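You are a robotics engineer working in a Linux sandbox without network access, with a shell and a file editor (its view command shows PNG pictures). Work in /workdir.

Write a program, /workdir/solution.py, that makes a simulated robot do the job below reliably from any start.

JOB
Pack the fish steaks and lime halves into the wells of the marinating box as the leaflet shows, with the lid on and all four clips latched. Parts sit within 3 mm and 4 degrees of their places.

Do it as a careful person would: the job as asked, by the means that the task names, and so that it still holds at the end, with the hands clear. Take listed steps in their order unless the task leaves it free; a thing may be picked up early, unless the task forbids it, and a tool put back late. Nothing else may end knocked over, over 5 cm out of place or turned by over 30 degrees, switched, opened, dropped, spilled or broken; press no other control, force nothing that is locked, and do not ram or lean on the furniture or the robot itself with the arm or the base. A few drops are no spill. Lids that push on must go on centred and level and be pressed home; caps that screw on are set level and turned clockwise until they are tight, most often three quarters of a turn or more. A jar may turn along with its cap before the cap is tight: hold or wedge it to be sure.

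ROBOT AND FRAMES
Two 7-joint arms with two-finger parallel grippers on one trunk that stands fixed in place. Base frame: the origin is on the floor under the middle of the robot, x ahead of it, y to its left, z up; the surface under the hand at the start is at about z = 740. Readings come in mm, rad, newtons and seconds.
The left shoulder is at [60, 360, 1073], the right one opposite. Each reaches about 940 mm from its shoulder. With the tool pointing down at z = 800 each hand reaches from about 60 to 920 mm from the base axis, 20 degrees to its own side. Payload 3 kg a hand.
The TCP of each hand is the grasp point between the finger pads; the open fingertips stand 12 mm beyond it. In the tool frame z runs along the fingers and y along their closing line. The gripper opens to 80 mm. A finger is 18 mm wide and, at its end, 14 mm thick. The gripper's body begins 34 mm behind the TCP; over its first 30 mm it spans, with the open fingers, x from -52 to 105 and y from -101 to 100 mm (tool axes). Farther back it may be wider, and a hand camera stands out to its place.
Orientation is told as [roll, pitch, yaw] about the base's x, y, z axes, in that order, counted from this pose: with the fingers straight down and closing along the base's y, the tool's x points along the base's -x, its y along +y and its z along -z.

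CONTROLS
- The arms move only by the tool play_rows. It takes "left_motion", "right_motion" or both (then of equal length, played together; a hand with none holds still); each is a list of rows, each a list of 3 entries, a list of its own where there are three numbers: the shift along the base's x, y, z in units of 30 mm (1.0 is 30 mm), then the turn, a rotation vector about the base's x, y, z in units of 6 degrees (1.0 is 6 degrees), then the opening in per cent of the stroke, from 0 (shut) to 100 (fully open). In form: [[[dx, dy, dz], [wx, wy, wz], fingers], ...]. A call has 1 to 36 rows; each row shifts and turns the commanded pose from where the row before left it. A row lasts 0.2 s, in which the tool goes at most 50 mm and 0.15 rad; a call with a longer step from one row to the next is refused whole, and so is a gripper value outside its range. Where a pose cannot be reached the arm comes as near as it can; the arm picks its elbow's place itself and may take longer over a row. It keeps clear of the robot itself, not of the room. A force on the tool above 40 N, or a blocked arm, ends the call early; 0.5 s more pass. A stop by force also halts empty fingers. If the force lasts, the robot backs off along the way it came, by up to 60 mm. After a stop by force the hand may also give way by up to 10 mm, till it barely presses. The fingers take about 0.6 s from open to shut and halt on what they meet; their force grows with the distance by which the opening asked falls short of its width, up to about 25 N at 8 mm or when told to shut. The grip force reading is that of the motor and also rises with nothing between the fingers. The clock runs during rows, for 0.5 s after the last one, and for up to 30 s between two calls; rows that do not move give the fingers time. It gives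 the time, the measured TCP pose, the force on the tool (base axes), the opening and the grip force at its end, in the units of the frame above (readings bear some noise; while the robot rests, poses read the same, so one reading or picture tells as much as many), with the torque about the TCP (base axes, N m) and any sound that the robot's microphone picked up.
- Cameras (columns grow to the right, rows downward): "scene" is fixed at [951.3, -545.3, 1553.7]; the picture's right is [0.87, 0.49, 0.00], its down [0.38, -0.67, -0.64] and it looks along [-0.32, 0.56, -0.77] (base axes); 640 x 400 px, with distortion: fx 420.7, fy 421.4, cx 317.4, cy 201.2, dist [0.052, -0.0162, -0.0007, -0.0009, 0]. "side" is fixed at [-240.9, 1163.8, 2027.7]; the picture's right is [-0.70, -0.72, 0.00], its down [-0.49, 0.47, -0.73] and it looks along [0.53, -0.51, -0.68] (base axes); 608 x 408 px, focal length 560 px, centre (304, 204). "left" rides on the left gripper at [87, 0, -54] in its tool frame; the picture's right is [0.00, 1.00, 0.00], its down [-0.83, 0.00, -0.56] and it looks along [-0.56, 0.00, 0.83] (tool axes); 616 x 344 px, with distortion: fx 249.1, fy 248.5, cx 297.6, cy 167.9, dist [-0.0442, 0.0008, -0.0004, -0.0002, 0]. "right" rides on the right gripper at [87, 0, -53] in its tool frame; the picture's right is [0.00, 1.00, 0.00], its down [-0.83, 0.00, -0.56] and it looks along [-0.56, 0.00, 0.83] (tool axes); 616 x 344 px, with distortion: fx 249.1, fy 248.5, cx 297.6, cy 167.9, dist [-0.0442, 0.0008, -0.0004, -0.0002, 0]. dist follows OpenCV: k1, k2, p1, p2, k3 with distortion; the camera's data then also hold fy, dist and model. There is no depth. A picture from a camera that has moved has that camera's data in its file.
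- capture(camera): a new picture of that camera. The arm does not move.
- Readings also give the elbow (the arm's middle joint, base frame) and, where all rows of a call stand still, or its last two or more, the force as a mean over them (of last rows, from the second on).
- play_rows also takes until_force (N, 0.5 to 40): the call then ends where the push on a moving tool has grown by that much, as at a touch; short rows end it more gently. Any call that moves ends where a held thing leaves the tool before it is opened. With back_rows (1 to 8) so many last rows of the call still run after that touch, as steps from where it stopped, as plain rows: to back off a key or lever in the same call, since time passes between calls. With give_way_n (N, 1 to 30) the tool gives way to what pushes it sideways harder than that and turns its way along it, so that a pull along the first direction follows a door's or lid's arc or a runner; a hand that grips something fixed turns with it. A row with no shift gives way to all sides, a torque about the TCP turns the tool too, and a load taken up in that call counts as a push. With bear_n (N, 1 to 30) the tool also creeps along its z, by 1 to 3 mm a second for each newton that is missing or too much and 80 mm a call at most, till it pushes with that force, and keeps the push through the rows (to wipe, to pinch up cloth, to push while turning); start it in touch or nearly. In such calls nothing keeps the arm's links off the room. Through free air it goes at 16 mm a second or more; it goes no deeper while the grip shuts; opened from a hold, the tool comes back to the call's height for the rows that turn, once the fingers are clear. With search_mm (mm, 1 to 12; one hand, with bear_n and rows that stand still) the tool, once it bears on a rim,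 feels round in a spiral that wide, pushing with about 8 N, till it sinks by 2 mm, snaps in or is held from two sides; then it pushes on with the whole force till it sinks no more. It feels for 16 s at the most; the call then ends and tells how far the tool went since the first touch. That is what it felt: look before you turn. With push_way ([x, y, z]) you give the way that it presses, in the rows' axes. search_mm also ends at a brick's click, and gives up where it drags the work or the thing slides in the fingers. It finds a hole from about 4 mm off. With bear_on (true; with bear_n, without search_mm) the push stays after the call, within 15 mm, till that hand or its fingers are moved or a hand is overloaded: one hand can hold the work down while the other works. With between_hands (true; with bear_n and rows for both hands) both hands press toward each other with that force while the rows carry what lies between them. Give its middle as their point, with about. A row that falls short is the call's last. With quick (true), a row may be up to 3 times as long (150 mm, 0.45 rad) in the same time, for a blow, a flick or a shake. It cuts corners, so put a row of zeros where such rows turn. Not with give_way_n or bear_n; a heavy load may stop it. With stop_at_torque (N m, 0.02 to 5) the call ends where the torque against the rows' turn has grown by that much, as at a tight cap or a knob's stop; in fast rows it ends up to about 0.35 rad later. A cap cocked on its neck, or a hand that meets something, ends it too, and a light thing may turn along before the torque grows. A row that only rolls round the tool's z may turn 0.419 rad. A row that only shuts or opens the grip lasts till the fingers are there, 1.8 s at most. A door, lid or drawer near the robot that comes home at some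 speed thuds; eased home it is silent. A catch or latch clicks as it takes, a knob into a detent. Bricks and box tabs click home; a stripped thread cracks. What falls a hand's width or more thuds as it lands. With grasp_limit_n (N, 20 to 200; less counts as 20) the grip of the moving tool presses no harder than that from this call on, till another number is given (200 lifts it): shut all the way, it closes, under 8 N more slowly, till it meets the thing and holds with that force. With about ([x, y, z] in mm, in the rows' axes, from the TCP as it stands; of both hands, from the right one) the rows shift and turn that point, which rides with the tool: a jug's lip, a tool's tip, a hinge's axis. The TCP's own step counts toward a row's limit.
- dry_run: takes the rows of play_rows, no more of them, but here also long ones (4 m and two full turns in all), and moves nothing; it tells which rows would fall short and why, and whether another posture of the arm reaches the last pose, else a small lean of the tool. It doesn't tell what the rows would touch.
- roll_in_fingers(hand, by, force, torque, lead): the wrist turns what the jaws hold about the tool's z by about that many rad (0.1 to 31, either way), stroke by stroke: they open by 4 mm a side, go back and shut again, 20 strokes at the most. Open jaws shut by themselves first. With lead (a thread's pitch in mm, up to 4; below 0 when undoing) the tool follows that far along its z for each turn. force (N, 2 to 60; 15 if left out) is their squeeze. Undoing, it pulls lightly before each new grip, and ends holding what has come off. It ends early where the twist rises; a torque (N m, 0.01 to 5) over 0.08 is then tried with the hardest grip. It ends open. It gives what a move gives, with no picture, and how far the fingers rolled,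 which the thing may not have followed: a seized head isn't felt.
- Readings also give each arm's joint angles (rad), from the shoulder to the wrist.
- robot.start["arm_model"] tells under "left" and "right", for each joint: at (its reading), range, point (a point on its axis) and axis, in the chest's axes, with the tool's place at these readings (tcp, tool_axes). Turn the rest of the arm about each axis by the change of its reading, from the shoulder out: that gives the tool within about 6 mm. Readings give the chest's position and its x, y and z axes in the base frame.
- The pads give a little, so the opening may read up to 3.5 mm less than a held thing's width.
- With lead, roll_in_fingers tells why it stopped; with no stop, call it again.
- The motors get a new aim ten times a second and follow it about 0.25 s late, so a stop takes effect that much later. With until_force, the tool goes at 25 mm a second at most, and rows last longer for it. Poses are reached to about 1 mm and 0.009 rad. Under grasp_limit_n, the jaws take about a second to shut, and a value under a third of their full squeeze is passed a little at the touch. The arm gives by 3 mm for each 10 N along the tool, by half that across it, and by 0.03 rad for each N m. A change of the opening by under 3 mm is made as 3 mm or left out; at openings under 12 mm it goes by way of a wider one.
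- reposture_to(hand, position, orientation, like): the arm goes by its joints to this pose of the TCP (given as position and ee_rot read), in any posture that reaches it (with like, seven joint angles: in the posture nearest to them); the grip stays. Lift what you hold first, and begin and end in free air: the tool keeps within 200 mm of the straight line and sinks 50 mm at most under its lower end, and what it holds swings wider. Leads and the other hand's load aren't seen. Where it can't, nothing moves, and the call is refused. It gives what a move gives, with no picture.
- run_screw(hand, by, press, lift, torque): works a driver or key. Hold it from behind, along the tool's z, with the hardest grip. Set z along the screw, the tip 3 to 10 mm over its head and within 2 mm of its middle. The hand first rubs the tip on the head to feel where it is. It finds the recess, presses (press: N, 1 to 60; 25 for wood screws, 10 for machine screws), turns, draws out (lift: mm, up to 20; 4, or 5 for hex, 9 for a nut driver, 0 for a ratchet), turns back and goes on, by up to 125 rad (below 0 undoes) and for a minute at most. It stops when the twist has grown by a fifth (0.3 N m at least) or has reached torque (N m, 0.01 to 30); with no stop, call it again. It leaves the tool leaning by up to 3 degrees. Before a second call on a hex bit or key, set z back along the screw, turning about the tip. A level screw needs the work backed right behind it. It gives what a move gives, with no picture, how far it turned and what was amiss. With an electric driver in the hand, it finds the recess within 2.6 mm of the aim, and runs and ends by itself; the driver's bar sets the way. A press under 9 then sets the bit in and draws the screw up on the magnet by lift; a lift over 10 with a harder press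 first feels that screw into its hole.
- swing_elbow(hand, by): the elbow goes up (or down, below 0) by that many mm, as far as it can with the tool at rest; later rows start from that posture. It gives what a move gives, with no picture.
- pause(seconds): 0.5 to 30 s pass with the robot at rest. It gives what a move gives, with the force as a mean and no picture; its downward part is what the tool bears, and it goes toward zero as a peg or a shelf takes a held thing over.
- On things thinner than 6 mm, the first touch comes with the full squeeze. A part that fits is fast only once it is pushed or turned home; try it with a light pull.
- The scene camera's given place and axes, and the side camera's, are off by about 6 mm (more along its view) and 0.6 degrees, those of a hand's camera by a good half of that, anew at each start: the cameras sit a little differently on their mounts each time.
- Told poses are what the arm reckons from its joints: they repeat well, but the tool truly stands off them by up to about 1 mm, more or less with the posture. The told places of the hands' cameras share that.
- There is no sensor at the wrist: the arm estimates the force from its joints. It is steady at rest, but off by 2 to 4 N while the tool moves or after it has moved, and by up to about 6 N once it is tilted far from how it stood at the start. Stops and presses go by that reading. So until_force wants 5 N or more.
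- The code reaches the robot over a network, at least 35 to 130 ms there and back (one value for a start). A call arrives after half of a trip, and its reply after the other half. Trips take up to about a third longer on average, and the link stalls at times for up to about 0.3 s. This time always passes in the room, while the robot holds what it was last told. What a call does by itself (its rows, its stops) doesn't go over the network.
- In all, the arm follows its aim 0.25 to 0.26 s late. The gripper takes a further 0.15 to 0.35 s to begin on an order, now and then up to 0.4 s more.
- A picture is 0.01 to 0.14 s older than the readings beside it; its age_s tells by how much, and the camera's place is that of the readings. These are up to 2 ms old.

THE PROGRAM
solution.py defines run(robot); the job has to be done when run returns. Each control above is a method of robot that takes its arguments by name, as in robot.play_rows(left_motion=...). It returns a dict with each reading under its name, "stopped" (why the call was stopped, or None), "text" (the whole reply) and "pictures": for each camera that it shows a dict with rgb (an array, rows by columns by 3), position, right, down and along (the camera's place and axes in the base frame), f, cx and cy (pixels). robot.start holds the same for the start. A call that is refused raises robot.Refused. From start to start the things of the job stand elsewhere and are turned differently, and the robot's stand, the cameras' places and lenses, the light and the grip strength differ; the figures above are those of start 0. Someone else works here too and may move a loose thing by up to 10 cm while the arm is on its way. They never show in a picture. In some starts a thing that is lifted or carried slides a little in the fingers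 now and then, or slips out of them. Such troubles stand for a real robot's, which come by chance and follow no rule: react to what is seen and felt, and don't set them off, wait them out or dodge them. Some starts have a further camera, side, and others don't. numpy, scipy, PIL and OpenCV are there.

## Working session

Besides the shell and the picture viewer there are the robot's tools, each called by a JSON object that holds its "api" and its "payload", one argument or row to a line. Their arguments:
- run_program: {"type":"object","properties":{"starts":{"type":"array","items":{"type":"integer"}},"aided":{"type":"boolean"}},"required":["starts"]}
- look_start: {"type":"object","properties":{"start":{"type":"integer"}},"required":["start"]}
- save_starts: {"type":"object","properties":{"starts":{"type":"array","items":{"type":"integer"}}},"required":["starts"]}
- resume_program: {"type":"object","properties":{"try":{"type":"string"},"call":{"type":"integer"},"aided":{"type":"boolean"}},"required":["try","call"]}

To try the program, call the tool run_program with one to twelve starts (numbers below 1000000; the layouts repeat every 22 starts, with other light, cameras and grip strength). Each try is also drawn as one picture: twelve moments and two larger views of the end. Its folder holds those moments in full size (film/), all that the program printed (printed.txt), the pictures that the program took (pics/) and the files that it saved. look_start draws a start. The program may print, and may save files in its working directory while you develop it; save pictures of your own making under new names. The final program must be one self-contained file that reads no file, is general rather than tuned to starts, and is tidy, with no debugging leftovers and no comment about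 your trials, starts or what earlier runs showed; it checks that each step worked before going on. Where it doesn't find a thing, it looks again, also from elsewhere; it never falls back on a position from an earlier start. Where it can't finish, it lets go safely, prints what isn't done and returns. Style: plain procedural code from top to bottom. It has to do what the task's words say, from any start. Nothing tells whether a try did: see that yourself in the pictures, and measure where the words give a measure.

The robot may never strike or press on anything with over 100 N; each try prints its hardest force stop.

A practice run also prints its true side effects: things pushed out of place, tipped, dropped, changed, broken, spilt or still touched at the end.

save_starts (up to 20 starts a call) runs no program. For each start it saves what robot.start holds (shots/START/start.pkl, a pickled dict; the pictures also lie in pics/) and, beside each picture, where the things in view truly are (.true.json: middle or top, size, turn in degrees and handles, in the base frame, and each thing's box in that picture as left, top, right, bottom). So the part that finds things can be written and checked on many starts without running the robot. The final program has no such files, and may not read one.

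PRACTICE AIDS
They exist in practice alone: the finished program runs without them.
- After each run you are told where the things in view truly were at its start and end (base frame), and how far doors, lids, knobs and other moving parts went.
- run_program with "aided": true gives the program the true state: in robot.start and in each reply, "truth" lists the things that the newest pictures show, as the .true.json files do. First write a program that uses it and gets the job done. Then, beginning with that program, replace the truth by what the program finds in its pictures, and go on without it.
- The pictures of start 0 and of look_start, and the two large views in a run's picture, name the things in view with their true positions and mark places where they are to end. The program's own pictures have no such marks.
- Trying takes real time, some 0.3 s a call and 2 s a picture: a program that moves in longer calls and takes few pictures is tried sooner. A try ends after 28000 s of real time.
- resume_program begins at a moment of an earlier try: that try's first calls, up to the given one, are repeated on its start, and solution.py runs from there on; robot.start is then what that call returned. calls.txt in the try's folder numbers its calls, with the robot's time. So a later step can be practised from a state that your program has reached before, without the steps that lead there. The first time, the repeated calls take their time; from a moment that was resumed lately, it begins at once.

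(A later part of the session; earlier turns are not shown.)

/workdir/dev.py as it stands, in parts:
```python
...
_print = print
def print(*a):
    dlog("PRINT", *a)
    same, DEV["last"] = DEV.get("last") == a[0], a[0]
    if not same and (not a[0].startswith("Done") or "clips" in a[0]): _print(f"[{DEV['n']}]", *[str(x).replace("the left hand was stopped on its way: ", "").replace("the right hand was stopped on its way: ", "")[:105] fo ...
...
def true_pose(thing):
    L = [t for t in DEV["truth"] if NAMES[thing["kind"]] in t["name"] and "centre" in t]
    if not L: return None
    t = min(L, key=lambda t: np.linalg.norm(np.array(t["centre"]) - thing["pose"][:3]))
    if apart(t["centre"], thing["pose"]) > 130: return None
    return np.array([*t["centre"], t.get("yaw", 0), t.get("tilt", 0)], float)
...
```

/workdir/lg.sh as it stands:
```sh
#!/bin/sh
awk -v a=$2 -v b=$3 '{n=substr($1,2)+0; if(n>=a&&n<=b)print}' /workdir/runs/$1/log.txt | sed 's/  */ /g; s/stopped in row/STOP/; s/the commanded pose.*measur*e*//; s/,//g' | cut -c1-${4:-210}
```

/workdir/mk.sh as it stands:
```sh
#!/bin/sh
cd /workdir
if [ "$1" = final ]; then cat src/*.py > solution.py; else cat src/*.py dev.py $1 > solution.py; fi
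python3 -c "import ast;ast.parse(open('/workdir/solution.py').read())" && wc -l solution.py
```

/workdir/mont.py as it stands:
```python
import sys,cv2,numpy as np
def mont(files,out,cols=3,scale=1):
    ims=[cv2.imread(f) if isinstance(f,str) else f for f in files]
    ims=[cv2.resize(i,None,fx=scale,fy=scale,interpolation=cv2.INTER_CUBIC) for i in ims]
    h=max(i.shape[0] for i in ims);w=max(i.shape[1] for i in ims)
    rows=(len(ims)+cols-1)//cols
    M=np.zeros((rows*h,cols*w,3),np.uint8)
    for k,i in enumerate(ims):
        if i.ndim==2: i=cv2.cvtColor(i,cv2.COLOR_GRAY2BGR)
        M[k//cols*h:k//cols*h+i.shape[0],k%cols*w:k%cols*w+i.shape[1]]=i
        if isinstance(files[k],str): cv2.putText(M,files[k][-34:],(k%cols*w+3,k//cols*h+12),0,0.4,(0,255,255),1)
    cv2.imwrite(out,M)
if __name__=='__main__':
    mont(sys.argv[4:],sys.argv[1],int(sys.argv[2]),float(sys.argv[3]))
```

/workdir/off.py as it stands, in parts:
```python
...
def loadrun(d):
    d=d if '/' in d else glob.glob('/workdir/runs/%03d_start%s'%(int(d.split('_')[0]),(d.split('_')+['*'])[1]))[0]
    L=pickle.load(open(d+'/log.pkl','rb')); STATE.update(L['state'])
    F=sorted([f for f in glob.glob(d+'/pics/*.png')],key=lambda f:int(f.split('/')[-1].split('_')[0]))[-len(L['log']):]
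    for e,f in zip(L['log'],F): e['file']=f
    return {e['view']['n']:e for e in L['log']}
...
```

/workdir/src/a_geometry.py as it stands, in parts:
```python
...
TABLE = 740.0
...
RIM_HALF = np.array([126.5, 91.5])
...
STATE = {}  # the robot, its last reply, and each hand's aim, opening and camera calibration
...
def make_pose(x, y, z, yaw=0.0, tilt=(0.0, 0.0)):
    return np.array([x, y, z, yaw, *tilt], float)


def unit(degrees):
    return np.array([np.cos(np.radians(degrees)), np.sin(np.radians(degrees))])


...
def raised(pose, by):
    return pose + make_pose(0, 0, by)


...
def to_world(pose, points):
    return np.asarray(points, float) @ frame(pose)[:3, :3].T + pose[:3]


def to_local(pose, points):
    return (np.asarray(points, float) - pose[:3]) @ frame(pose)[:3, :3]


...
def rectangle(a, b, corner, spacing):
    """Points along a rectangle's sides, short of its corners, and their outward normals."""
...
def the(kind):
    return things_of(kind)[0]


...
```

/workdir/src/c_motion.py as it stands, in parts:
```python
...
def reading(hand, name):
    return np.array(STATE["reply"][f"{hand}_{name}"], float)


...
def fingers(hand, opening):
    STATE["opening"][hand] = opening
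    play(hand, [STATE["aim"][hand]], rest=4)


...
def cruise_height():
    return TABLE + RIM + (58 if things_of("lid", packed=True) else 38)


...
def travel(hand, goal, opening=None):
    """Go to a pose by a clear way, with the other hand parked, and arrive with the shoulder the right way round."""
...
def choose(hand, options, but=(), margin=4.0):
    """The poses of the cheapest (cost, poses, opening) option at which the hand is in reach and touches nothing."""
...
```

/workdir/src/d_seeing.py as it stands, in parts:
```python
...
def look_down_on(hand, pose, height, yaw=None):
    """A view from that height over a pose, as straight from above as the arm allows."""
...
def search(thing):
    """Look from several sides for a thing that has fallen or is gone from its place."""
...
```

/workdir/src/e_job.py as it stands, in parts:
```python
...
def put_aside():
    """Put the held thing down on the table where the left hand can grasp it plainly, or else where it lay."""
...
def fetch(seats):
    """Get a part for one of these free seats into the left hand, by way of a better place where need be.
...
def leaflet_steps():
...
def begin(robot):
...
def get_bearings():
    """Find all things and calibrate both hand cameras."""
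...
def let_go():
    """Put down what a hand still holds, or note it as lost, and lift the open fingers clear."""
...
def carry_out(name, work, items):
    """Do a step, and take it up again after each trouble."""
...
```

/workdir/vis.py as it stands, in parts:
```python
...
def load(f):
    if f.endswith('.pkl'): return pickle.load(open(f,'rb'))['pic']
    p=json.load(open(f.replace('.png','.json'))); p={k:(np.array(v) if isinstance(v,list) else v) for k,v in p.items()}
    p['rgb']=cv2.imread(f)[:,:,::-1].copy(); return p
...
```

View /workdir/tmp/a.png

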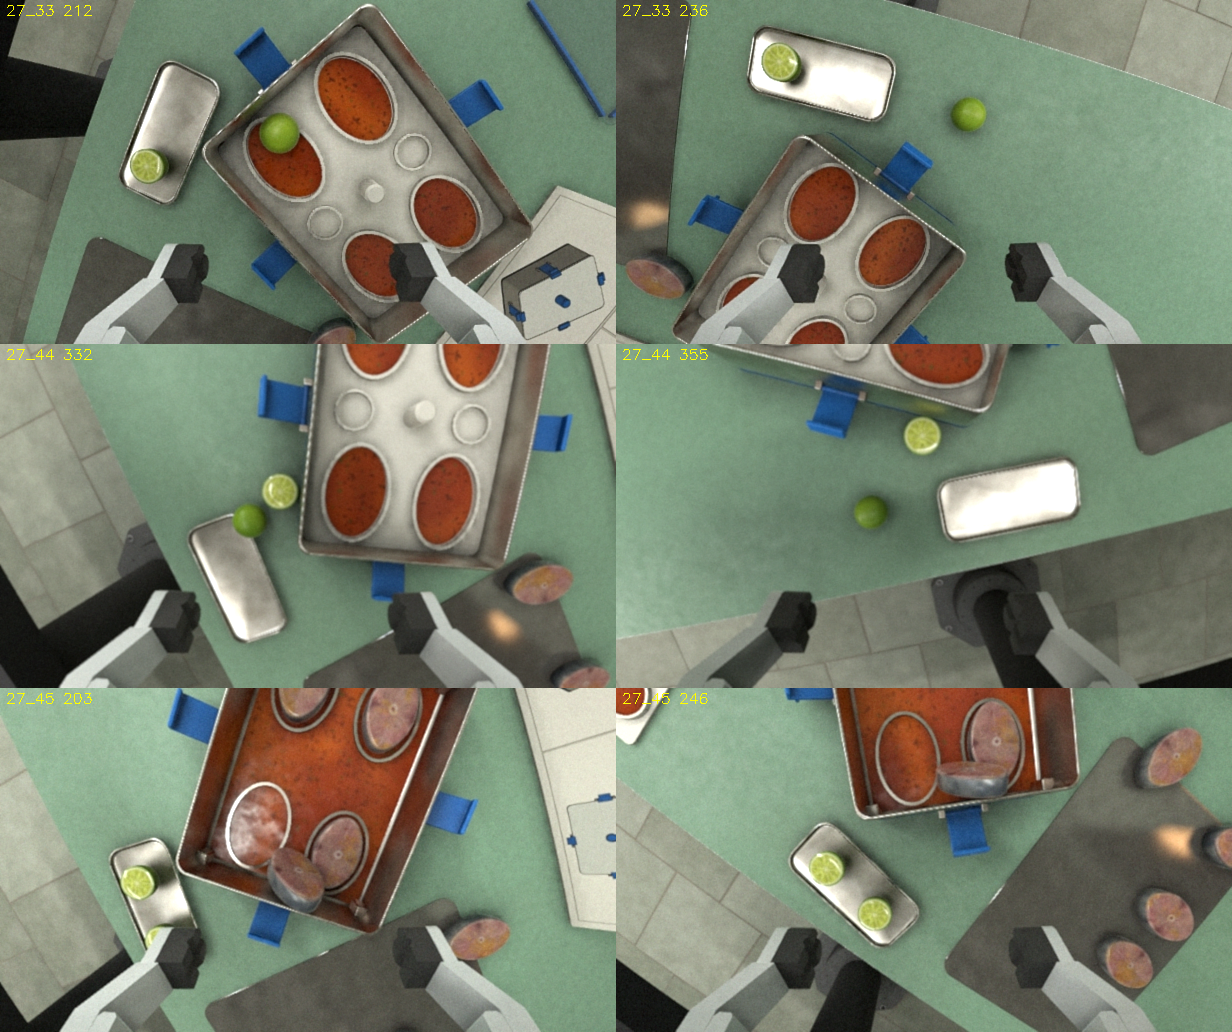

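```bash
cd /workdir && cat > drops.py <<'EOF'
import glob,re,sys
for f in sorted(glob.glob('runs/0[1-9]*/log.txt')):
    if f.split('/')[1]<sys.argv[1]: continue
    L=open(f).read().split('\n'); out=[]
    for i,l in enumerate(L):
        if 'left the tool' in l and 'PRINT' not in l and 'squeeze' not in l and 'fingers' not in l:
            w=l.split(); row=re.search(r'in row (\d+)',l)[1]
            step=next((re.search(r'with the (\w+ ?\w*):',x)[1] for x in L[i:i+4] if 'Trouble with' in x),'?')
            t=float(re.search(r' t ([\d.]+)',l)[1]); t0=next(float(re.search(r' t ([\d.]+)',x)[1]) for x in L[i::-1] if ' squeeze ' in x and ' t ' in x)
            out.append(f"{step[:5]}:{w[2]}{w[3]}{row}/{w[4]}@{t-t0:.1f}")
    n=sum(' pick fetch ' in l for l in L)
    print(f.split('/')[1],n,*out)
EOF
python3 drops.py 016
```

```text
016_start12 17
016_start21 9
016_start3 18
016_start4 20 lower:travell8/20@4.4
016_start6 7
016_start7 17
018_start6 4
019_start22 1
019_start30 12
019_start31 4
019_start32 3 lower:pickl7/7@1.9 lower:hover_overl13/14@12.9
019_start33 14 lower:pickl4/7@1.6
019_start35 14
020_start22 19 upper:pickl6/7@1.9
020_start30 24 lower:travelr7/14@3.9 lower:pickl5/7@1.3 upper:pickr5/8@1.4 upper:travelr11/16@4.9
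020_start31 19
020_start32 18
021_start23 20 lower:travell28/35@8.1 lid:travell6/20@3.7
021_start24 18 upper:pickl5/7@1.5 upper:pickl6/8@1.7
021_start36 18
021_start37 16
021_start38 17 upper:pickl5/8@1.4
021_start39 15 upper:travelr6/11@4.0
022_start38 0
023_start38 6 lower:pickl5/7@1.4
024_start38 18
024_start39 19 upper:pickl5/7@1.5
024_start40 19
024_start41 18
024_start42 17 lower:pickl5/7@1.6
024_start43 15
025_start25 18 upper:pickl6/7@1.7
025_start26 18
025_start27 20 lower:pickl7/7@2.2 upper:pickl6/7@1.8
025_start28 31 lower:flyl14/16@5.2 upper:pickr6/7@1.6 upper:pickr7/8@2.0 upper:flyl7/25@3.9
025_start29 19 upper:pickl7/7@1.9 upper:pickl3/7@1.5
025_start34 17
025_start38 21 upper:flyl8/15@4.2 upper:pickl6/7@1.6
025_start43 16
026_start28 0
027_start33 13
027_start35 28
027_start44 14 deck:flyl8/15@4.3
027_start45 9 lower:pickl7/7@1.9
```

```bash
cd /workdir && ./lg.sh 027_start45 73 256 150 | grep "FALLEN\|fit search\|PRINT\|pick fetch\| slide " | cut -c1-150; ./lg.sh 027_start44 360 368 150 | head -12; python3 - <<'EOF'
from off import *
R=loadrun('27_45'); print([t for t in R[246]['truth'] if 'steak' in t['name'] and t.get('tilt',0)>10])
EOF
```

```text
[73] PRINT Trouble with the lower steaks: INJECTED at [-58 -47]
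[81] FALLEN steak 0.72 [734.4 199.5 752.1 48.8 7.9 7.1] ERR [-2.5 0.3 2. ] -0.2 tilt 8.0
[81] fit search steak [737.7 197.8 753.5 48.2 -2.6 -1.6] 0.72 3.00 ERR [-0.6 0.2 3.5] -0.8 tilt 8.0
[84] pick fetch l 8 [736.7 198.9 783.4] [ -2.3 -2.3 -11.4] F [-0.3 0.5 0.7] op 80.1 0.1 t 176.8 STOP 6 (left hand): the force on the tool changed by a
[84] PRINT Trouble with the lower steaks: the fingers met something on the way to the steak
[94] FALLEN steak 0.71 [734.6 195.9 753.3 48.2 -4.5 6.1] ERR [-2.5 -1.4 3.2] -0.8 tilt 8.0
[94] fit search steak [738. 197.5 754. 47.3 -2. -4.4] 0.82 3.00 ERR [-0.7 -0.2 4. ] -1.7 tilt 8.0
[96] pick fetch l 7 [736.2 197.8 776.7] [ -0.9 -4.7 -12.9] F [0.0 0.4 1.9] op 80.1 0.1 t 204.2 
[109] PRINT Trouble with the lower steaks: the steak slipped out of the fingers
[119] FALLEN steak 0.67 [725.2 196.5 754.8 16.1 -7.8 -1.3] ERR [1. 0.8 8.7] -5.9 tilt 0.0
[119] fit search steak [723.8 196.4 751.4 21.9 -1.9 -1.9] 0.91 3.00 ERR [-0.5 -0.3 5.4] -0.1 tilt 0.0
[124] slide nudge l 24 [723.8 196.2 776.0] [ 0. 0. -68.5] F [0.8 0.9 1.4] op 35.6 0.1 t 260.9 STOP 19 (left hand): the force on the tool changed by as
[125] slide nudge l 16 [722.3 193.9 775.7] [ 0. -0.1 -43.4] F [1.1 3.0 6.9] op 35.6 0.0 t 264.7 
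[135] pick fetch l 8 [621.1 44.9 761.9] [ 0.2 0.3 -89.7] F [-0.7 1.0 1.3] op 59.8 0.1 t 281.7 
[157] pick fetch l 7 [628.5 -84.2 763.3] [ -0.1 0.1 -95.5] F [0.0 1.6 0.9] op 60.1 0.0 t 323.3 
[160] PRINT Trouble with the lower steaks: the left hand was stopped on its way: STOP 7 (left hand): the held thing left the tool; d one
[169] FALLEN steak 0.97 [639.3 -84.2 739.4 83.5 7.5 -3.7] ERR [-0.2 0.6 -2.7] 0.5 tilt 0.0
[169] fit search steak [638.8 -85.4 741. 83.4 0.3 -1.5] 1.00 3.00 ERR [-0.5 0.5 -1. ] 0.4 tilt 0.0
[177] pick fetch r 8 [703.6 30.3 761.5] [ 0. 0.1 101.6] F [0.3 1.1 -2.0] op 60.1 0.1 t 367.1 
[193] pick fetch l 7 [699.8 19.2 762.4] [ 0.2 0. -49.5] F [-0.3 1.6 0.2] op 60.1 0.0 t 400.7 
[199] PRINT Trouble with the lower steaks: INJECTED at [-107 -4]
[207] FALLEN steak 0.64 [726.6 163.8 794.3 40.5 25.4 26.8] ERR [ 7.5 -34.9 46.5] -5.5 tilt 0.0
[207] fit search steak [727.2 164.7 802.1 60.4 28.4 22.1] 0.52 2.75 ERR [ 7.5 -34.5 54.4] 14.4 tilt 0.0
[211] slide slide_free l 24 [733.9 155.9 823.9] [ 0. -0.2 -106.4] F [0.1 0.7 -0.1] op 0.0 26.6 t 447.4 
[211] PRINT Trouble with the lower steaks: the fingertips felt nothing to slide
[221] FALLEN steak 0.67 [694.2 216.4 808. -99.5 14.4 -39.6] ERR [12.5 20.3 34.6] -21.5 tilt 67.0
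[221] fit search steak [691.9 216.6 811. -96.8 14.2 -44.5] 0.62 2.48 ERR [ 9.7 20.6 37.2] -18.8 tilt 67.0
[225] pick fetch l 7 [679.0 212.4 824.1] [ 20.4 43.1 -133.6] F [-0.7 2.2 1.9] op 73.9 0.0 t 479.4 
[238] PRINT Trouble with the lower steaks: the steak slipped out of the fingers
[248] FALLEN steak 0.63 [691.5 196.2 780.7 -65.1 -21.9 -39.9] ERR [9.8 5.3 7. ] 12.9 tilt 67.0
[248] fit search steak [692.7 201. 795.5 -31.9 -16.2 -51.5] 0.58 2.44 ERR [ 9.8 9.2 20.8] 46.1 tilt 67.0
[252] slide slide_free l 24 [678.9 205.5 812.4] [ 0.1 -0.1 -134. ] F [1.1 0.1 0.2] op 0.0 27.0 t 537.2 
[252] PRINT Trouble with the lower steaks: the fingertips felt nothing to slide
[252] PRINT Giving up: too many troubles with the lower steaks. Not done: the lower steaks the deck the lime halves the upper steaks the lid the clips
[256] PRINT Done: the hands
[360] fingers release l 5 [538.6 241.1 759.8] [ -9.4 10.3 162.7] F [-1.1 2.5 2.2] op 53.5 0.0 t 757.6 
[361] move rise l 6 [538.3 240.2 843.5] [ -9.4 10.3 162.8] F [-0.4 2.2 1.9] op 53.8 0.1 t 759.4 
[362] move fly l 10 [620.9 221.4 893.1] [ -4.1 19.2 162.7] F [-1.3 0.8 1.0] op 79.9 0.1 t 761.5 SHORT: row 5 (row 5: joint 5 6 at its end (1 is at the
[363] spot box 0.38@[741 189 62]
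[364] move fly l 9 [625.4 220.7 901.3] [ -4. 20.1 162.8] F [0.4 0.9 0.6] op 79.9 0.1 t 763.2 SHORT: row 3 (row 3: joint 5 6 at its end (1 is at the sh
[365] spot box 0.43@[741 189 62]
[366] move fly l 10 [628.3 220.5 909.2] [ -3.6 20.7 162.9] F [-1.3 -0.1 0.9] op 79.9 0.0 t 764.9 SHORT: row 3 (row 3: joint 5 6 at its end (1 is at th
[367] spot box 0.44@[741 189 62]
[367] PRINT Trouble with the lime halves: the box is not to be seen
[368] move fly l 8 [645.9 214.9 915.8] [ -2.5 22.9 162.8] F [-0.7 1.0 0.5] op 79.9 0.1 t 766.7 SHORT: row 3 (row 3: joint 5 6 at its end (1 is at the 
[{'name': 'turmeric rubbed fish steak', 'centre': [676.0, 194.0, 780.0], 'size': [76.0, 48.0, 18.0], 'yaw': -78.0, 'tilt': 67, 'foot_top_z': [736.0, 825.0]}]
```

```bash
cd /workdir && python3 - <<'EOF'
import pickle,numpy as np
np.set_printoptions(precision=2,suppress=True,linewidth=200)
Q=np.array(pickle.load(open('runs/027_start44/log.pkl','rb'))['q'])
for q in Q:
    if 346<=q[0]<=366 and q[0] not in (358,360): print(int(q[0]),q[1:4].round(),q[4:11])
EOF
./lg.sh 027_start44 346 357 110 | grep " fly "
cat > x2.py <<'EOF'

def drop_series(n, rng):
    seats = leaflet_steps()[0][2][3:]
    seats[0]["pose"][2] = 200
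    box = the("box")["pose"]
    pts, nrm = rectangle(*RIM_HALF, 10, 5)
    first = rng.integers(len(pts))
    for i in range(n):
        fetch(seats)
        k = (first + i * len(pts) // n) % len(pts); off = rng.uniform(-32, 25)
        p = to_world(box, [*pts[k] + off * nrm[k], 0])
        ch = choose("left", [(rng.random() * 9, [make_pose(*p[:2], cruise_height(), y)], 60) for y in range(0, 360, 15)])
        if not ch:
            put_aside(); continue
        try:
            travel("left", ch[0])
        except Trouble:
            let_go(); continue
        held = STATE["held"]; fingers("left", 58); STATE["held"] = None
        STATE["face"] = dict(at=ch[0], face=held.get("face"), id=DEV["n"])
        for side in (45, 135, 225, 315):
            options = []
            eye = np.array([*p[:2] + 105 * unit(side), TABLE + 270])
            look_down_on("left", make_pose(*eye[:2], TABLE), 270, side + 180)
        STATE.pop("face")
        t = true_pose(dict(kind="steak", pose=raised(ch[0], -40)))
        _print(DEV["n"], (pts[k]).astype(int), "off %.0f" % off, "->", t is not None and (to_local(box, t[:3]).astype(int), t[4]))

def _run(robot):
    begin(robot); get_bearings()
    rng = np.random.default_rng(int(the("box")["pose"][0] * 10))
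    S = leaflet_steps()
    if int(reading("left", "position")[0] * 10) % 1 == 0 and the("box")["pose"][1] < 200:
        carry_out(S[0][0], pack, S[0][2][:2]); drop_series(6, rng)
    else:
        for s in S[:3]: carry_out(*s)
        drop_series(4, rng)
EOF
./mk.sh x2.py
```

```text
346 [540. 240. 765.] [ 0.57  0.64 -0.38  2.56 -0.34 -0.57 -2.72]
347 [540. 240. 844.] [ 0.59  0.35 -0.43  2.65 -0.41 -0.38 -2.73]
348 [485. 253. 849.] [ 0.68  0.21 -0.52  2.81 -0.38 -0.31 -2.79]
350 [515. 306. 924.] [ 0.98  0.24 -1.11  2.37 -2.13 -0.41 -1.19]
352 [424. 254. 924.] [ 2.33  0.14 -2.2   2.56 -2.56 -0.26 -0.62]
354 [515. 201. 924.] [ 1.29  0.36 -1.16  2.26 -2.22 -0.42 -0.8 ]
356 [537. 240. 773.] [ 0.81  0.78 -0.66  1.94 -2.48 -0.45 -0.53]
357 [538. 239. 774.] [ 0.81  0.78 -0.66  1.93 -2.48 -0.45 -0.54]
359 [538. 240. 759.] [ 0.78  0.8  -0.63  1.93 -2.46 -0.43 -0.55]
361 [538. 240. 844.] [ 0.93  0.68 -0.81  1.95 -2.55 -0.57 -0.48]
362 [621. 221. 893.] [ 0.53  0.6  -0.38  1.68 -2.85 -0.57 -0.26]
364 [625. 221. 901.] [ 0.53  0.59 -0.38  1.67 -2.85 -0.57 -0.27]
366 [628. 220. 909.] [ 0.53  0.58 -0.38  1.67 -2.84 -0.58 -0.27]
[348] move fly l 8 [485.1 253.1 849.3] [ -0.3 24.9 166.6] F [0.1 0.3 0.4] op 79.9 0.1 t 733.7 
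[350] move fly l 9 [515.1 305.7 923.9] [ -0.2 25.1 166.7] F [-0.4 1.9 0.3] op 79.9 0.0 t 737.6 
[352] move fly l 9 [424.5 253.6 924.2] [ -0.2 25.2 166.7] F [-1.5 1.5 1.3] op 79.9 0.1 t 740.7 
[354] move fly l 9 [514.9 201.2 923.8] [ -0.2 25.1 166.7] F [-1.4 1.1 1.5] op 79.9 0.1 t 743.5 
[356] move fly l 10 [536.7 240.5 772.9] [ -9.4 10. 162.9] F [-1.2 1.3 0.1] op 46.9 0.0 t 751.7 
1550 solution.py
```

{"api": "run_program", "payload": {
  "starts": [33,35,37,24,42],
  "aided": true
}}

```text
start 33: the program ran to its end; ended at 596 s after 289 calls; force stops 0; side effects: none; picture: runs/028_start33/film.png
truly, at the start (base frame, mm): steel marinating box middle [646.0, 192.0, 773.0], turned -23.0 degrees; white upper deck middle [472.0, 512.0, 755.0], turned -91.0 degrees; clear box lid middle [832.0, 526.0, 756.0], turned 69.0 degrees; turmeric rubbed fish steak middle [423.0, -131.0, 751.0], turned -174.0 degrees; turmeric rubbed fish steak middle [378.0, -254.0, 750.0], turned 81.0 degrees; turmeric rubbed fish steak middle [517.0, 6.0, 750.0], turned 1.0 degrees; turmeric rubbed fish steak middle [520.0, -180.0, 751.0], turned -98.0 degrees; turmeric rubbed fish steak middle [677.0, -300.0, 749.0], turned 155.0 degrees; turmeric rubbed fish steak middle [600.0, -181.0, 751.0], turned -95.0 degrees; turmeric rubbed fish steak middle [715.0, -6.0, 751.0], turned 77.0 degrees; turmeric rubbed fish steak middle [768.0, -124.0, 749.0], turned -117.0 degrees; lime half middle [439.0, 176.0, 754.0], turned -90.0 degrees; lime half middle [439.0, 108.0, 754.0], turned -90.0 degrees; left box clip middle [501.0, 253.0, 781.0], turned to 70.0 degrees (shut 0.0, open 70.0); small steel dish middle [439.0, 142.0, 744.0], turned -90.0 degrees;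 front box clip middle [599.0, 80.0, 781.0], turned to 70.0 degrees (shut 0.0, open 70.0)
truly, at the end (base frame, mm): steel marinating box middle [646.0, 192.0, 773.0], turned -23.0 degrees; white upper deck middle [472.0, 512.0, 755.0], turned -91.0 degrees; clear box lid middle [832.0, 526.0, 756.0], turned 69.0 degrees; turmeric rubbed fish steak middle [597.0, 260.0, 755.0], turned 154.0 degrees; turmeric rubbed fish steak middle [644.0, 171.0, 758.0], turned 111.0 degrees; turmeric rubbed fish steak middle [562.0, 181.0, 755.0], turned -25.0 degrees; turmeric rubbed fish steak middle [642.0, 315.0, 766.0], turned -26.0 degrees; turmeric rubbed fish steak middle [740.0, 166.0, 784.0], turned 147.0 degrees; turmeric rubbed fish steak middle [545.0, 227.0, 777.0], turned -125.0 degrees; turmeric rubbed fish steak middle [651.0, 68.0, 765.0], turned 156.0 degrees; turmeric rubbed fish steak middle [754.0, 291.0, 749.0], turned -35.0 degrees; lime half middle [439.0, 176.0, 754.0], turned -90.0 degrees; lime half middle [439.0, 108.0, 754.0], turned -90.0 degrees; right box clip middle [791.0, 131.0, 781.0], turned to 70.0 degrees (shut 0.0, open 70.0); back box clip middle [693.0, 304.0, 781.0], turned to 70.0 degrees (shut 0.0, open 70.0); leaflet middle [939.0, 75.0, 873.0], turned -94.0 degrees
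truly, parts that move: left box clip turns from 0 (shut) to 70 (open) degrees: 70 at the start, 70 to 70 on the way, 70 at the end; front box clip turns from 0 (shut) to 70 (open) degrees: 70 at the start, 70 to 70 on the way, 70 at the end; back box clip turns from 0 (shut) to 70 (open) degrees: 70 at the start, 70 to 70 on the way, 70 at the end; right box clip turns from 0 (shut) to 70 (open) degrees: 70 at the start, 70 to 70 on the way, 70 at the end
112 [ 83 -91] off 12 -> (array([  50, -112,   25]), np.float64(90.0))
135 [126  11] off -20 -> (array([107,   5,  36]), np.float64(67.0))
175 [54 91] off -24 -> (array([74, 41, 14]), np.float64(0.0))
214 [-83  91] off 12 -> (array([-51, 112,  24]), np.float64(90.0))
252 [-126  -11] off -26 -> (array([-96, -11,  43]), np.float64(51.0))
289 [-54 -91] off 6 -> (array([ -61, -132,    8]), np.float64(180.0))

start 35: the program ran to its end; ended at 740 s after 347 calls; force stops 0; side effects: none; picture: runs/028_start35/film.png
truly, at the start (base frame, mm): steel marinating box middle [630.0, 151.0, 773.0], turned -114.0 degrees; white upper deck middle [530.0, 506.0, 755.0], turned -88.0 degrees; clear box lid middle [850.0, 503.0, 756.0], turned 78.0 degrees; turmeric rubbed fish steak middle [396.0, -108.0, 751.0], turned 126.0 degrees; turmeric rubbed fish steak middle [504.0, -308.0, 750.0], turned 113.0 degrees; turmeric rubbed fish steak middle [505.0, -77.0, 751.0], turned 46.0 degrees; turmeric rubbed fish steak middle [398.0, -357.0, 749.0], turned 92.0 degrees; turmeric rubbed fish steak middle [798.0, -308.0, 749.0], turned 40.0 degrees; turmeric rubbed fish steak middle [600.0, -231.0, 751.0], turned -95.0 degrees; turmeric rubbed fish steak middle [667.0, -81.0, 751.0], turned 63.0 degrees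; turmeric rubbed fish steak middle [595.0, -337.0, 749.0], turned 64.0 degrees; lime half middle [424.0, 101.0, 754.0], turned -95.0 degrees; lime half middle [418.0, 34.0, 754.0], turned -95.0 degrees; front box clip middle [518.0, 201.0, 781.0], turned to 70.0 degrees (shut 0.0, open 70.0); left box clip middle [693.0, 295.0, 781.0], turned to 70.0 degrees (shut 0.0, open 70.0); right box clip middle [566.0, 8.0, 781.0], turned to 70.0 degrees (shut 0.0, open 70.0)
truly, at the end (base frame, mm): steel marinating box middle [630.0, 151.0, 773.0], turned -114.0 degrees; white upper deck middle [530.0, 506.0, 755.0], turned -88.0 degrees; clear box lid middle [850.0, 503.0, 756.0], turned 78.0 degrees; turmeric rubbed fish steak middle [620.0, 236.0, 755.0], turned 66.0 degrees; turmeric rubbed fish steak middle [699.0, 273.0, 802.0], turned 155.0 degrees; turmeric rubbed fish steak middle [699.0, 202.0, 755.0], turned 66.0 degrees; turmeric rubbed fish steak middle [516.0, 305.0, 749.0], turned 86.0 degrees; turmeric rubbed fish steak middle [572.0, 25.0, 802.0], turned -21.0 degrees; turmeric rubbed fish steak middle [696.0, 146.0, 775.0], turned -87.0 degrees; turmeric rubbed fish steak middle [698.0, 0.0, 763.0], turned 63.0 degrees; turmeric rubbed fish steak middle [491.0, 160.0, 770.0], turned 55.0 degrees; lime half middle [424.0, 101.0, 754.0], turned -95.0 degrees; lime half middle [418.0, 34.0, 754.0], turned -95.0 degrees; right box clip middle [566.0, 8.0, 781.0], turned to 70.0 degrees (shut 0.0, open 70.0); back box clip middle [741.0, 102.0, 781.0], turned to 70.0 degrees (shut 0.0, open 70.0); steel fish board middle [560.0, -175.0, 741.0], turned -90.0 degrees
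truly, parts that move: front box clip turns from 0 (shut) to 70 (open) degrees: 70 at the start, 70 to 70 on the way, 70 at the end; left box clip turns from 0 (shut) to 70 (open) degrees: 70 at the start, 70 to 70 on the way, 70 at the end; right box clip turns from 0 (shut) to 70 (open) degrees: 70 at the start, 70 to 70 on the way, 70 at the end; back box clip turns from 0 (shut) to 70 (open) degrees: 70 at the start, 70 to 70 on the way, 70 at the end
125 [-73 -91] off 24 -> (array([-109, -123,   23]), np.float64(90.0))
183 [ 59 -91] off -18 -> (array([ 23, -62,  35]), np.float64(90.0))
223 [126  -6] off 7 -> (array([140, -13,  62]), np.float64(70.0))
266 [73 91] off 9 -> (array([74, 43, 15]), np.float64(0.0))
304 [-59  91] off 21 -> (array([-47, 130,  30]), np.float64(90.0))
347 [-126    6] off 4 -> (array([-137,    1,   62]), np.float64(70.0))

start 37: the program ran to its end; ended at 324 s after 157 calls; force stops 0; side effects: none; picture: runs/028_start37/film.png
truly, at the start (base frame, mm): steel marinating box middle [619.0, 197.0, 773.0], turned 104.0 degrees; white upper deck middle [498.0, 620.0, 755.0], turned -99.0 degrees; clear box lid middle [768.0, 522.0, 756.0], turned 173.0 degrees; turmeric rubbed fish steak middle [442.0, -63.0, 751.0], turned -89.0 degrees; turmeric rubbed fish steak middle [432.0, -171.0, 751.0], turned -99.0 degrees; turmeric rubbed fish steak middle [551.0, -88.0, 751.0], turned 13.0 degrees; turmeric rubbed fish steak middle [512.0, -178.0, 751.0], turned -103.0 degrees; turmeric rubbed fish steak middle [716.0, -90.0, 751.0], turned -79.0 degrees; turmeric rubbed fish steak middle [725.0, -180.0, 751.0], turned 160.0 degrees; turmeric rubbed fish steak middle [502.0, -260.0, 750.0], turned 178.0 degrees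; turmeric rubbed fish steak middle [702.0, -279.0, 750.0], turned 106.0 degrees; lime half middle [417.0, 198.0, 754.0], turned -94.0 degrees; lime half middle [412.0, 130.0, 754.0], turned -94.0 degrees; steel fish board middle [557.0, -127.0, 741.0], turned -95.0 degrees; back box clip middle [500.0, 168.0, 781.0], turned to 70.0 degrees (shut 0.0, open 70.0); right box clip middle [581.0, 349.0, 781.0], turned to 70.0 degrees (shut 0.0, open 70.0)
truly, at the end (base frame, mm): steel marinating box middle [619.0, 197.0, 773.0], turned 104.0 degrees; white upper deck middle [498.0, 620.0, 755.0], turned -99.0 degrees; clear box lid middle [768.0, 522.0, 756.0], turned 173.0 degrees; turmeric rubbed fish steak middle [560.0, 257.0, 755.0], turned -76.0 degrees; turmeric rubbed fish steak middle [643.0, 278.0, 755.0], turned -76.0 degrees; turmeric rubbed fish steak middle [661.0, 112.0, 760.0], turned 59.0 degrees; turmeric rubbed fish steak middle [794.0, 141.0, 749.0], turned -108.0 degrees; turmeric rubbed fish steak middle [716.0, -90.0, 751.0], turned -79.0 degrees; turmeric rubbed fish steak middle [725.0, -180.0, 751.0], turned 160.0 degrees; turmeric rubbed fish steak middle [500.0, -183.0, 751.0], turned 178.0 degrees; turmeric rubbed fish steak middle [702.0, -279.0, 750.0], turned 106.0 degrees; lime half middle [417.0, 198.0, 754.0], turned -94.0 degrees; lime half middle [412.0, 130.0, 754.0], turned -94.0 degrees; steel fish board middle [557.0, -127.0, 741.0], turned -95.0 degrees; left box clip middle [656.0, 45.0, 781.0], turned to 70.0 degrees (shut 0.0, open 70.0); back box clip middle [500.0, 168.0, 781.0], turned to 70.0 degrees (shut 0.0, open 70.0)
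truly, parts that move: back box clip turns from 0 (shut) to 70 (open) degrees: 70 at the start, 70 to 70 on the way, 70 at the end; right box clip turns from 0 (shut) to 70 (open) degrees: 70 at the start, 70 to 70 on the way, 70 at the end; left box clip turns from 0 (shut) to 70 (open) degrees: 70 at the start, 70 to 70 on the way, 70 at the end; front box clip turns from 0 (shut) to 70 (open) degrees: 70 at the start, 70 to 70 on the way, 70 at the end
120 [-126  -16] off -31 -> (array([-93, -19,  20]), np.float64(0.0))
144 [-54 -91] off 19 -> (array([ -97, -155,    9]), np.float64(180.0))
(hand, raised(chosen[0], 27))
    ~~~~~~^^^^^^^^^^^^^^^^^^^^^^^^^^^^^
  File "solution.py", line 608, in travel
    fly(hand, goal)
    ~~~^^^^^^^^^^^^
  File "solution.py", line 586, in fly
    move(hand, path, 30 if STATE["held"] else 45, rest=2)
    ~~~~^^^^^^^^^^^^^^^^^^^^^^^^^^^^^^^^^^^^^^^^^^^^^^^^^
  File "solution.py", line 553, in move
    raise Trouble(f"the {hand} hand was stopped on its way: {STATE['reply']['stopped']}")
<run_path>.Trouble: the right hand was stopped on its way: stopped in row 7 (right hand): the held thing left the tool; the commanded pose is now the measured one

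start 24: the program ran to its end; ended at 401 s after 238 calls; force stops 0; side effects: none; picture: runs/028_start24/film.png
truly, at the start (base frame, mm): steel marinating box middle [494.0, 289.0, 773.0], turned 27.0 degrees; white upper deck middle [350.0, 603.0, 755.0], turned -112.0 degrees; clear box lid middle [654.0, 608.0, 756.0], turned 1.0 degrees; turmeric rubbed fish steak middle [249.0, -4.0, 751.0], turned 93.0 degrees; turmeric rubbed fish steak middle [281.0, -181.0, 751.0], turned 89.0 degrees; turmeric rubbed fish steak middle [368.0, -99.0, 751.0], turned 107.0 degrees; turmeric rubbed fish steak middle [517.0, -248.0, 749.0], turned -73.0 degrees; turmeric rubbed fish steak middle [618.0, -56.0, 749.0], turned 52.0 degrees; turmeric rubbed fish steak middle [603.0, 89.0, 749.0], turned 23.0 degrees; turmeric rubbed fish steak middle [734.0, -103.0, 749.0], turned -71.0 degrees; turmeric rubbed fish steak middle [395.0, 91.0, 749.0], turned 166.0 degrees; lime half middle [259.0, 179.0, 754.0], turned -90.0 degrees; lime half middle [259.0, 111.0, 754.0], turned -90.0 degrees; right box clip middle [634.0, 360.0, 781.0], turned to 70.0 degrees (shut 0.0, open 70.0); back box clip middle [439.0, 398.0, 781.0], turned to 70.0 degrees (shut 0.0, open 70.0); front box clip middle [549.0, 180.0, 781.0], turned to 70.0 degrees (shut 0.0, open 70.0)
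truly, at the end (base frame, mm): steel marinating box middle [494.0, 289.0, 773.0], turned 27.0 degrees; white upper deck middle [494.0, 291.0, 787.0], turned -153.0 degrees; clear box lid middle [654.0, 608.0, 756.0], turned 1.0 degrees; turmeric rubbed fish steak middle [541.0, 361.0, 755.0], turned -153.0 degrees; turmeric rubbed fish steak middle [409.0, 295.0, 755.0], turned 27.0 degrees; turmeric rubbed fish steak middle [579.0, 284.0, 755.0], turned -154.0 degrees; turmeric rubbed fish steak middle [517.0, -248.0, 749.0], turned -73.0 degrees; turmeric rubbed fish steak middle [447.0, 218.0, 755.0], turned 27.0 degrees; turmeric rubbed fish steak middle [603.0, 89.0, 749.0], turned 23.0 degrees; turmeric rubbed fish steak middle [734.0, -103.0, 749.0], turned -71.0 degrees; turmeric rubbed fish steak middle [395.0, 91.0, 749.0], turned 166.0 degrees; lime half middle [259.0, 179.0, 754.0], turned -90.0 degrees; lime half middle [259.0, 111.0, 754.0], turned -90.0 degrees; left box clip middle [354.0, 218.0, 781.0], turned to 70.0 degrees (shut 0.0, open 70.0); small steel dish middle [259.0, 145.0, 744.0], turned -90.0 degrees; back box clip middle [439.0, 398.0, 781.0], turned to 70.0 degrees (shut 0.0, open 70.0)
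truly, parts that move: right box clip turns from 0 (shut) to 70 (open) degrees: 70 at the start, 70 to 70 on the way, 70 at the end; back box clip turns from 0 (shut) to 70 (open) degrees: 70 at the start, 70 to 70 on the way, 70 at the end; front box clip turns from 0 (shut) to 70 (open) degrees: 70 at the start, 70 to 70 on the way, 70 at the end; left box clip turns from 0 (shut) to 70 (open) degrees: 70 at the start, 70 to 70 on the way, 70 at the end
[183] Trouble with the lime halves: the left arm falls short of its aim
Traceback (most recent call last):
  File "solution.py", line 1507, in run
    _run(Spy(robot))
    ~~~~^^^^^^^^^^^^
  File "solution.py", line 1549, in _run
    for s in S[:3]: carry_out(*s)
                    ~~~~~~~~~^^^^
  File "solution.py", line 1395, in carry_out
    raise Trouble(f"too many troubles with {name}")
<run_path>.Trouble: too many troubles with the lime halves

start 42: the program ran to its end; ended at 558 s after 299 calls; force stops 0; side effects: mb steak6 is still touched; picture: runs/028_start42/film.png
truly, at the start (base frame, mm): steel marinating box middle [645.0, 291.0, 773.0], turned -82.0 degrees; white upper deck middle [534.0, 592.0, 755.0], turned -98.0 degrees; clear box lid middle [886.0, 618.0, 756.0], turned -59.0 degrees; turmeric rubbed fish steak middle [442.0, -10.0, 751.0], turned 169.0 degrees; turmeric rubbed fish steak middle [529.0, -127.0, 751.0], turned 39.0 degrees; turmeric rubbed fish steak middle [570.0, -18.0, 751.0], turned -92.0 degrees; turmeric rubbed fish steak middle [820.0, 166.0, 749.0], turned -94.0 degrees; turmeric rubbed fish steak middle [653.0, 17.0, 751.0], turned -82.0 degrees; turmeric rubbed fish steak middle [625.0, -154.0, 751.0], turned -111.0 degrees; turmeric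 rubbed fish steak middle [731.0, 62.0, 750.0], turned 81.0 degrees; turmeric rubbed fish steak middle [749.0, -90.0, 751.0], turned -116.0 degrees; lime half middle [460.0, 206.0, 754.0], turned -88.0 degrees; lime half middle [462.0, 138.0, 754.0], turned -88.0 degrees; left box clip middle [622.0, 446.0, 781.0], turned to 70.0 degrees (shut 0.0, open 70.0); front box clip middle [524.0, 273.0, 781.0], turned to 70.0 degrees (shut 0.0, open 70.0); right box clip middle [668.0, 136.0, 781.0], turned to 70.0 degrees (shut 0.0, open 70.0)
truly, at the end (base frame, mm): steel marinating box middle [645.0, 291.0, 773.0], turned -82.0 degrees; white upper deck middle [645.0, 291.0, 787.0], turned -81.0 degrees; clear box lid middle [886.0, 618.0, 756.0], turned -59.0 degrees; turmeric rubbed fish steak middle [591.0, 356.0, 755.0], turned 99.0 degrees; turmeric rubbed fish steak middle [612.0, 211.0, 755.0], turned -81.0 degrees; turmeric rubbed fish steak middle [676.0, 370.0, 755.0], turned 98.0 degrees; turmeric rubbed fish steak middle [820.0, 166.0, 749.0], turned -94.0 degrees; turmeric rubbed fish steak middle [698.0, 224.0, 755.0], turned -81.0 degrees; turmeric rubbed fish steak middle [645.0, 150.0, 812.0], turned -43.0 degrees; turmeric rubbed fish steak middle [721.0, 60.0, 750.0], turned 141.0 degrees; turmeric rubbed fish steak middle [769.0, 264.0, 774.0], turned -82.0 degrees; lime half middle [590.0, 283.0, 786.0], turned 115.0 degrees; lime half middle [698.0, 299.0, 786.0], turned 86.0 degrees; right box clip middle [667.0, 136.0, 781.0], turned to 70.0 degrees (shut 0.0, open 70.0); steel fish board middle [610.0, -75.0, 741.0], turned -90.0 degrees; back box clip middle [765.0, 308.0, 781.0], turned to 70.0 degrees (shut 0.0, open 70.0)
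truly, parts that move: left box clip turns from 0 (shut) to 70 (open) degrees: 70 at the start, 70 to 70 on the way, 70 at the end; front box clip turns from 0 (shut) to 70 (open) degrees: 70 at the start, 70 to 70 on the way, 70 at the end; right box clip turns from 0 (shut) to 70 (open) degrees: 70 at the start, 70 to 70 on the way, 70 at the end; back box clip turns from 0 (shut) to 70 (open) degrees: 70 at the start, 70 to 70 on the way, 70 at the end
239 [-126   20] off 11 -> (array([-139,   19,   72]), np.float64(13.0))
277 [-21 -91] off 5 -> (array([ -44, -119,   34]), np.float64(90.0))
Traceback (most recent call last):
  File "solution.py", line 1507, in run
    _run(Spy(robot))
    ~~~~^^^^^^^^^^^^
  File "solution.py", line 1550, in _run
    drop_series(4, rng)
    ~~~~~~~~~~~^^^^^^^^
  File "solution.py", line 1522, in drop_series
    fetch(seats)
    ~~~~~^^^^^^^
  File "solution.py", line 1106, in fetch
    pick(hand, thing, grasp)
    ~~~~^^^^^^^^^^^^^^^^^^^^
  File "solution.py", line 951, in pick
    raise Trouble(f"the fingers met something on the way to the {kind}")
<run_path>.Trouble: the fingers met something on the way to the steak
```

```bash
cd /workdir && python3 - <<'EOF'
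import pickle,numpy as np
np.set_printoptions(precision=2,suppress=True,linewidth=200)
Q=np.array(pickle.load(open('runs/028_start24/log.pkl','rb'))['q'])
for q in Q:
    if 168<=q[0]<=196: print(int(q[0]),q[1:4].round(),q[4:11])
S=pickle.load(open('shots/0/start.pkl','rb')); print(np.array(S['arm_model']['left']['range']).T)
EOF
./lg.sh 028_start24 170 184 200 | grep " fly \|trim" | cut -c1-200
```

```text
168 [494. 291. 844.] [-0.96  0.32  1.02  2.57 -0.61  0.47 -2.61]
169 [438. 294. 917.] [-2.37  0.28  2.28  2.87 -1.4   0.14 -1.96]
171 [438. 294. 917.] [-2.37  0.28  2.28  2.87 -1.4   0.14 -1.96]
173 [438. 294. 934.] [-2.35  0.39  2.28  2.89 -1.29  0.24 -2.08]
175 [371. 254. 911.] [-2.52  0.43  2.63  3.03 -1.38  0.29 -1.64]
177 [371. 253. 910.] [-2.51  0.42  2.63  3.03 -1.36  0.29 -1.66]
179 [371. 253. 910.] [-2.51  0.42  2.63  3.03 -1.36  0.29 -1.65]
180 [370. 252. 910.] [-2.51  0.43  2.63  3.03 -1.36  0.3  -1.65]
181 [370. 252. 910.] [-2.51  0.43  2.63  3.03 -1.36  0.3  -1.65]
182 [370. 252. 910.] [-2.51  0.43  2.63  3.03 -1.36  0.3  -1.65]
183 [370. 252. 910.] [-2.51  0.43  2.63  3.03 -1.36  0.3  -1.65]
184 [438. 286. 934.] [-2.32  0.4   2.31  2.88 -1.31  0.32 -1.85]
186 [367. 248. 909.] [-2.47  0.43  2.63  3.03 -1.38  0.34 -1.52]
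188 [367. 248. 909.] [-2.47  0.43  2.63  3.03 -1.38  0.34 -1.52]
190 [367. 248. 909.] [-2.47  0.43  2.63  3.03 -1.38  0.34 -1.52]
191 [366. 247. 907.] [-2.46  0.43  2.63  3.03 -1.36  0.35 -1.52]
192 [366. 247. 908.] [-2.46  0.43  2.63  3.03 -1.36  0.35 -1.52]
193 [366. 247. 908.] [-2.46  0.43  2.63  3.03 -1.36  0.35 -1.52]
194 [366. 247. 908.] [-2.46  0.43  2.63  3.03 -1.36  0.35 -1.52]
195 [439. 282. 934.] [-2.26  0.41  2.3   2.87 -1.31  0.39 -1.74]
[[-2.86 -1.73 -2.86  0.1  -2.86 -0.58 -3.65]
 [ 2.86  1.73  2.86  3.04  2.86  3.12  2.08]]
[171] move fly l 3 [438.5 294.1 916.8] [ -0.1 25. 176.3] F [2.4 -0.5 2.0] op 80.0 0.0 t 332.3 
[173] move fly l 3 [438.2 294.3 934.3] [ -0.2 25. 176.3] F [1.7 0.4 0.0] op 80.0 0.0 t 334.0 
[175] move fly l 13 [371.1 254.1 911.1] [ 0. 24.5 -174.9] F [0.7 1.2 1.5] op 80.0 0.2 t 336.3 SHORT: row 5 (row 5: the arm would meet the robot's body; short by 37.0 mm and 
[177] move fly l 11 [371.1 252.9 909.9] [ -0.2 24. -175. ] F [2.4 -0.2 1.9] op 47.1 0.0 t 338.2 SHORT: row 3 (row 3: the arm would meet the robot's body; short by 37.0 mm and 
[179] move fly l 11 [371.1 252.9 910.0] [ -0.2 24. -175. ] F [2.4 -0.1 2.0] op 47.1 0.1 t 339.6 SHORT: row 3 (row 3: the arm would meet the robot's body; short by 37.0 mm and 
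[180] move trim l 20 [369.5 252.4 909.8] [ -0.2 24. -175. ] F [2.6 -0.3 2.6] op 47.1 0.0 t 340.4 SHORT: row 1 (row 1: the arm would meet the robot's body; short by 8.0 mm and 0 
[181] move trim l 20 [369.7 252.4 909.9] [ -0.2 24. -175. ] F [2.6 -0.4 2.6] op 47.1 0.1 t 341.2 SHORT: row 1 (row 1: the arm would meet the robot's body; short by 9.0 mm and 0 
[182] move trim l 20 [369.7 252.4 909.9] [ -0.2 24. -175. ] F [2.6 -0.3 2.7] op 47.1 0.1 t 342.0 SHORT: row 1 (row 1: the arm would meet the robot's body; short by 9.0 mm and 0 
[183] move trim l 20 [369.7 252.4 909.9] [ -0.2 24. -175. ] F [2.7 -0.4 2.6] op 47.1 0.1 t 342.8 SHORT: row 1 (row 1: the arm would meet the robot's body; short by 9.0 mm and 0 
[184] move fly l 8 [438.3 286.1 933.7] [ 0.4 24.9 -174.9] F [2.1 0.6 1.6] op 80.0 0.0 t 345.4 
```

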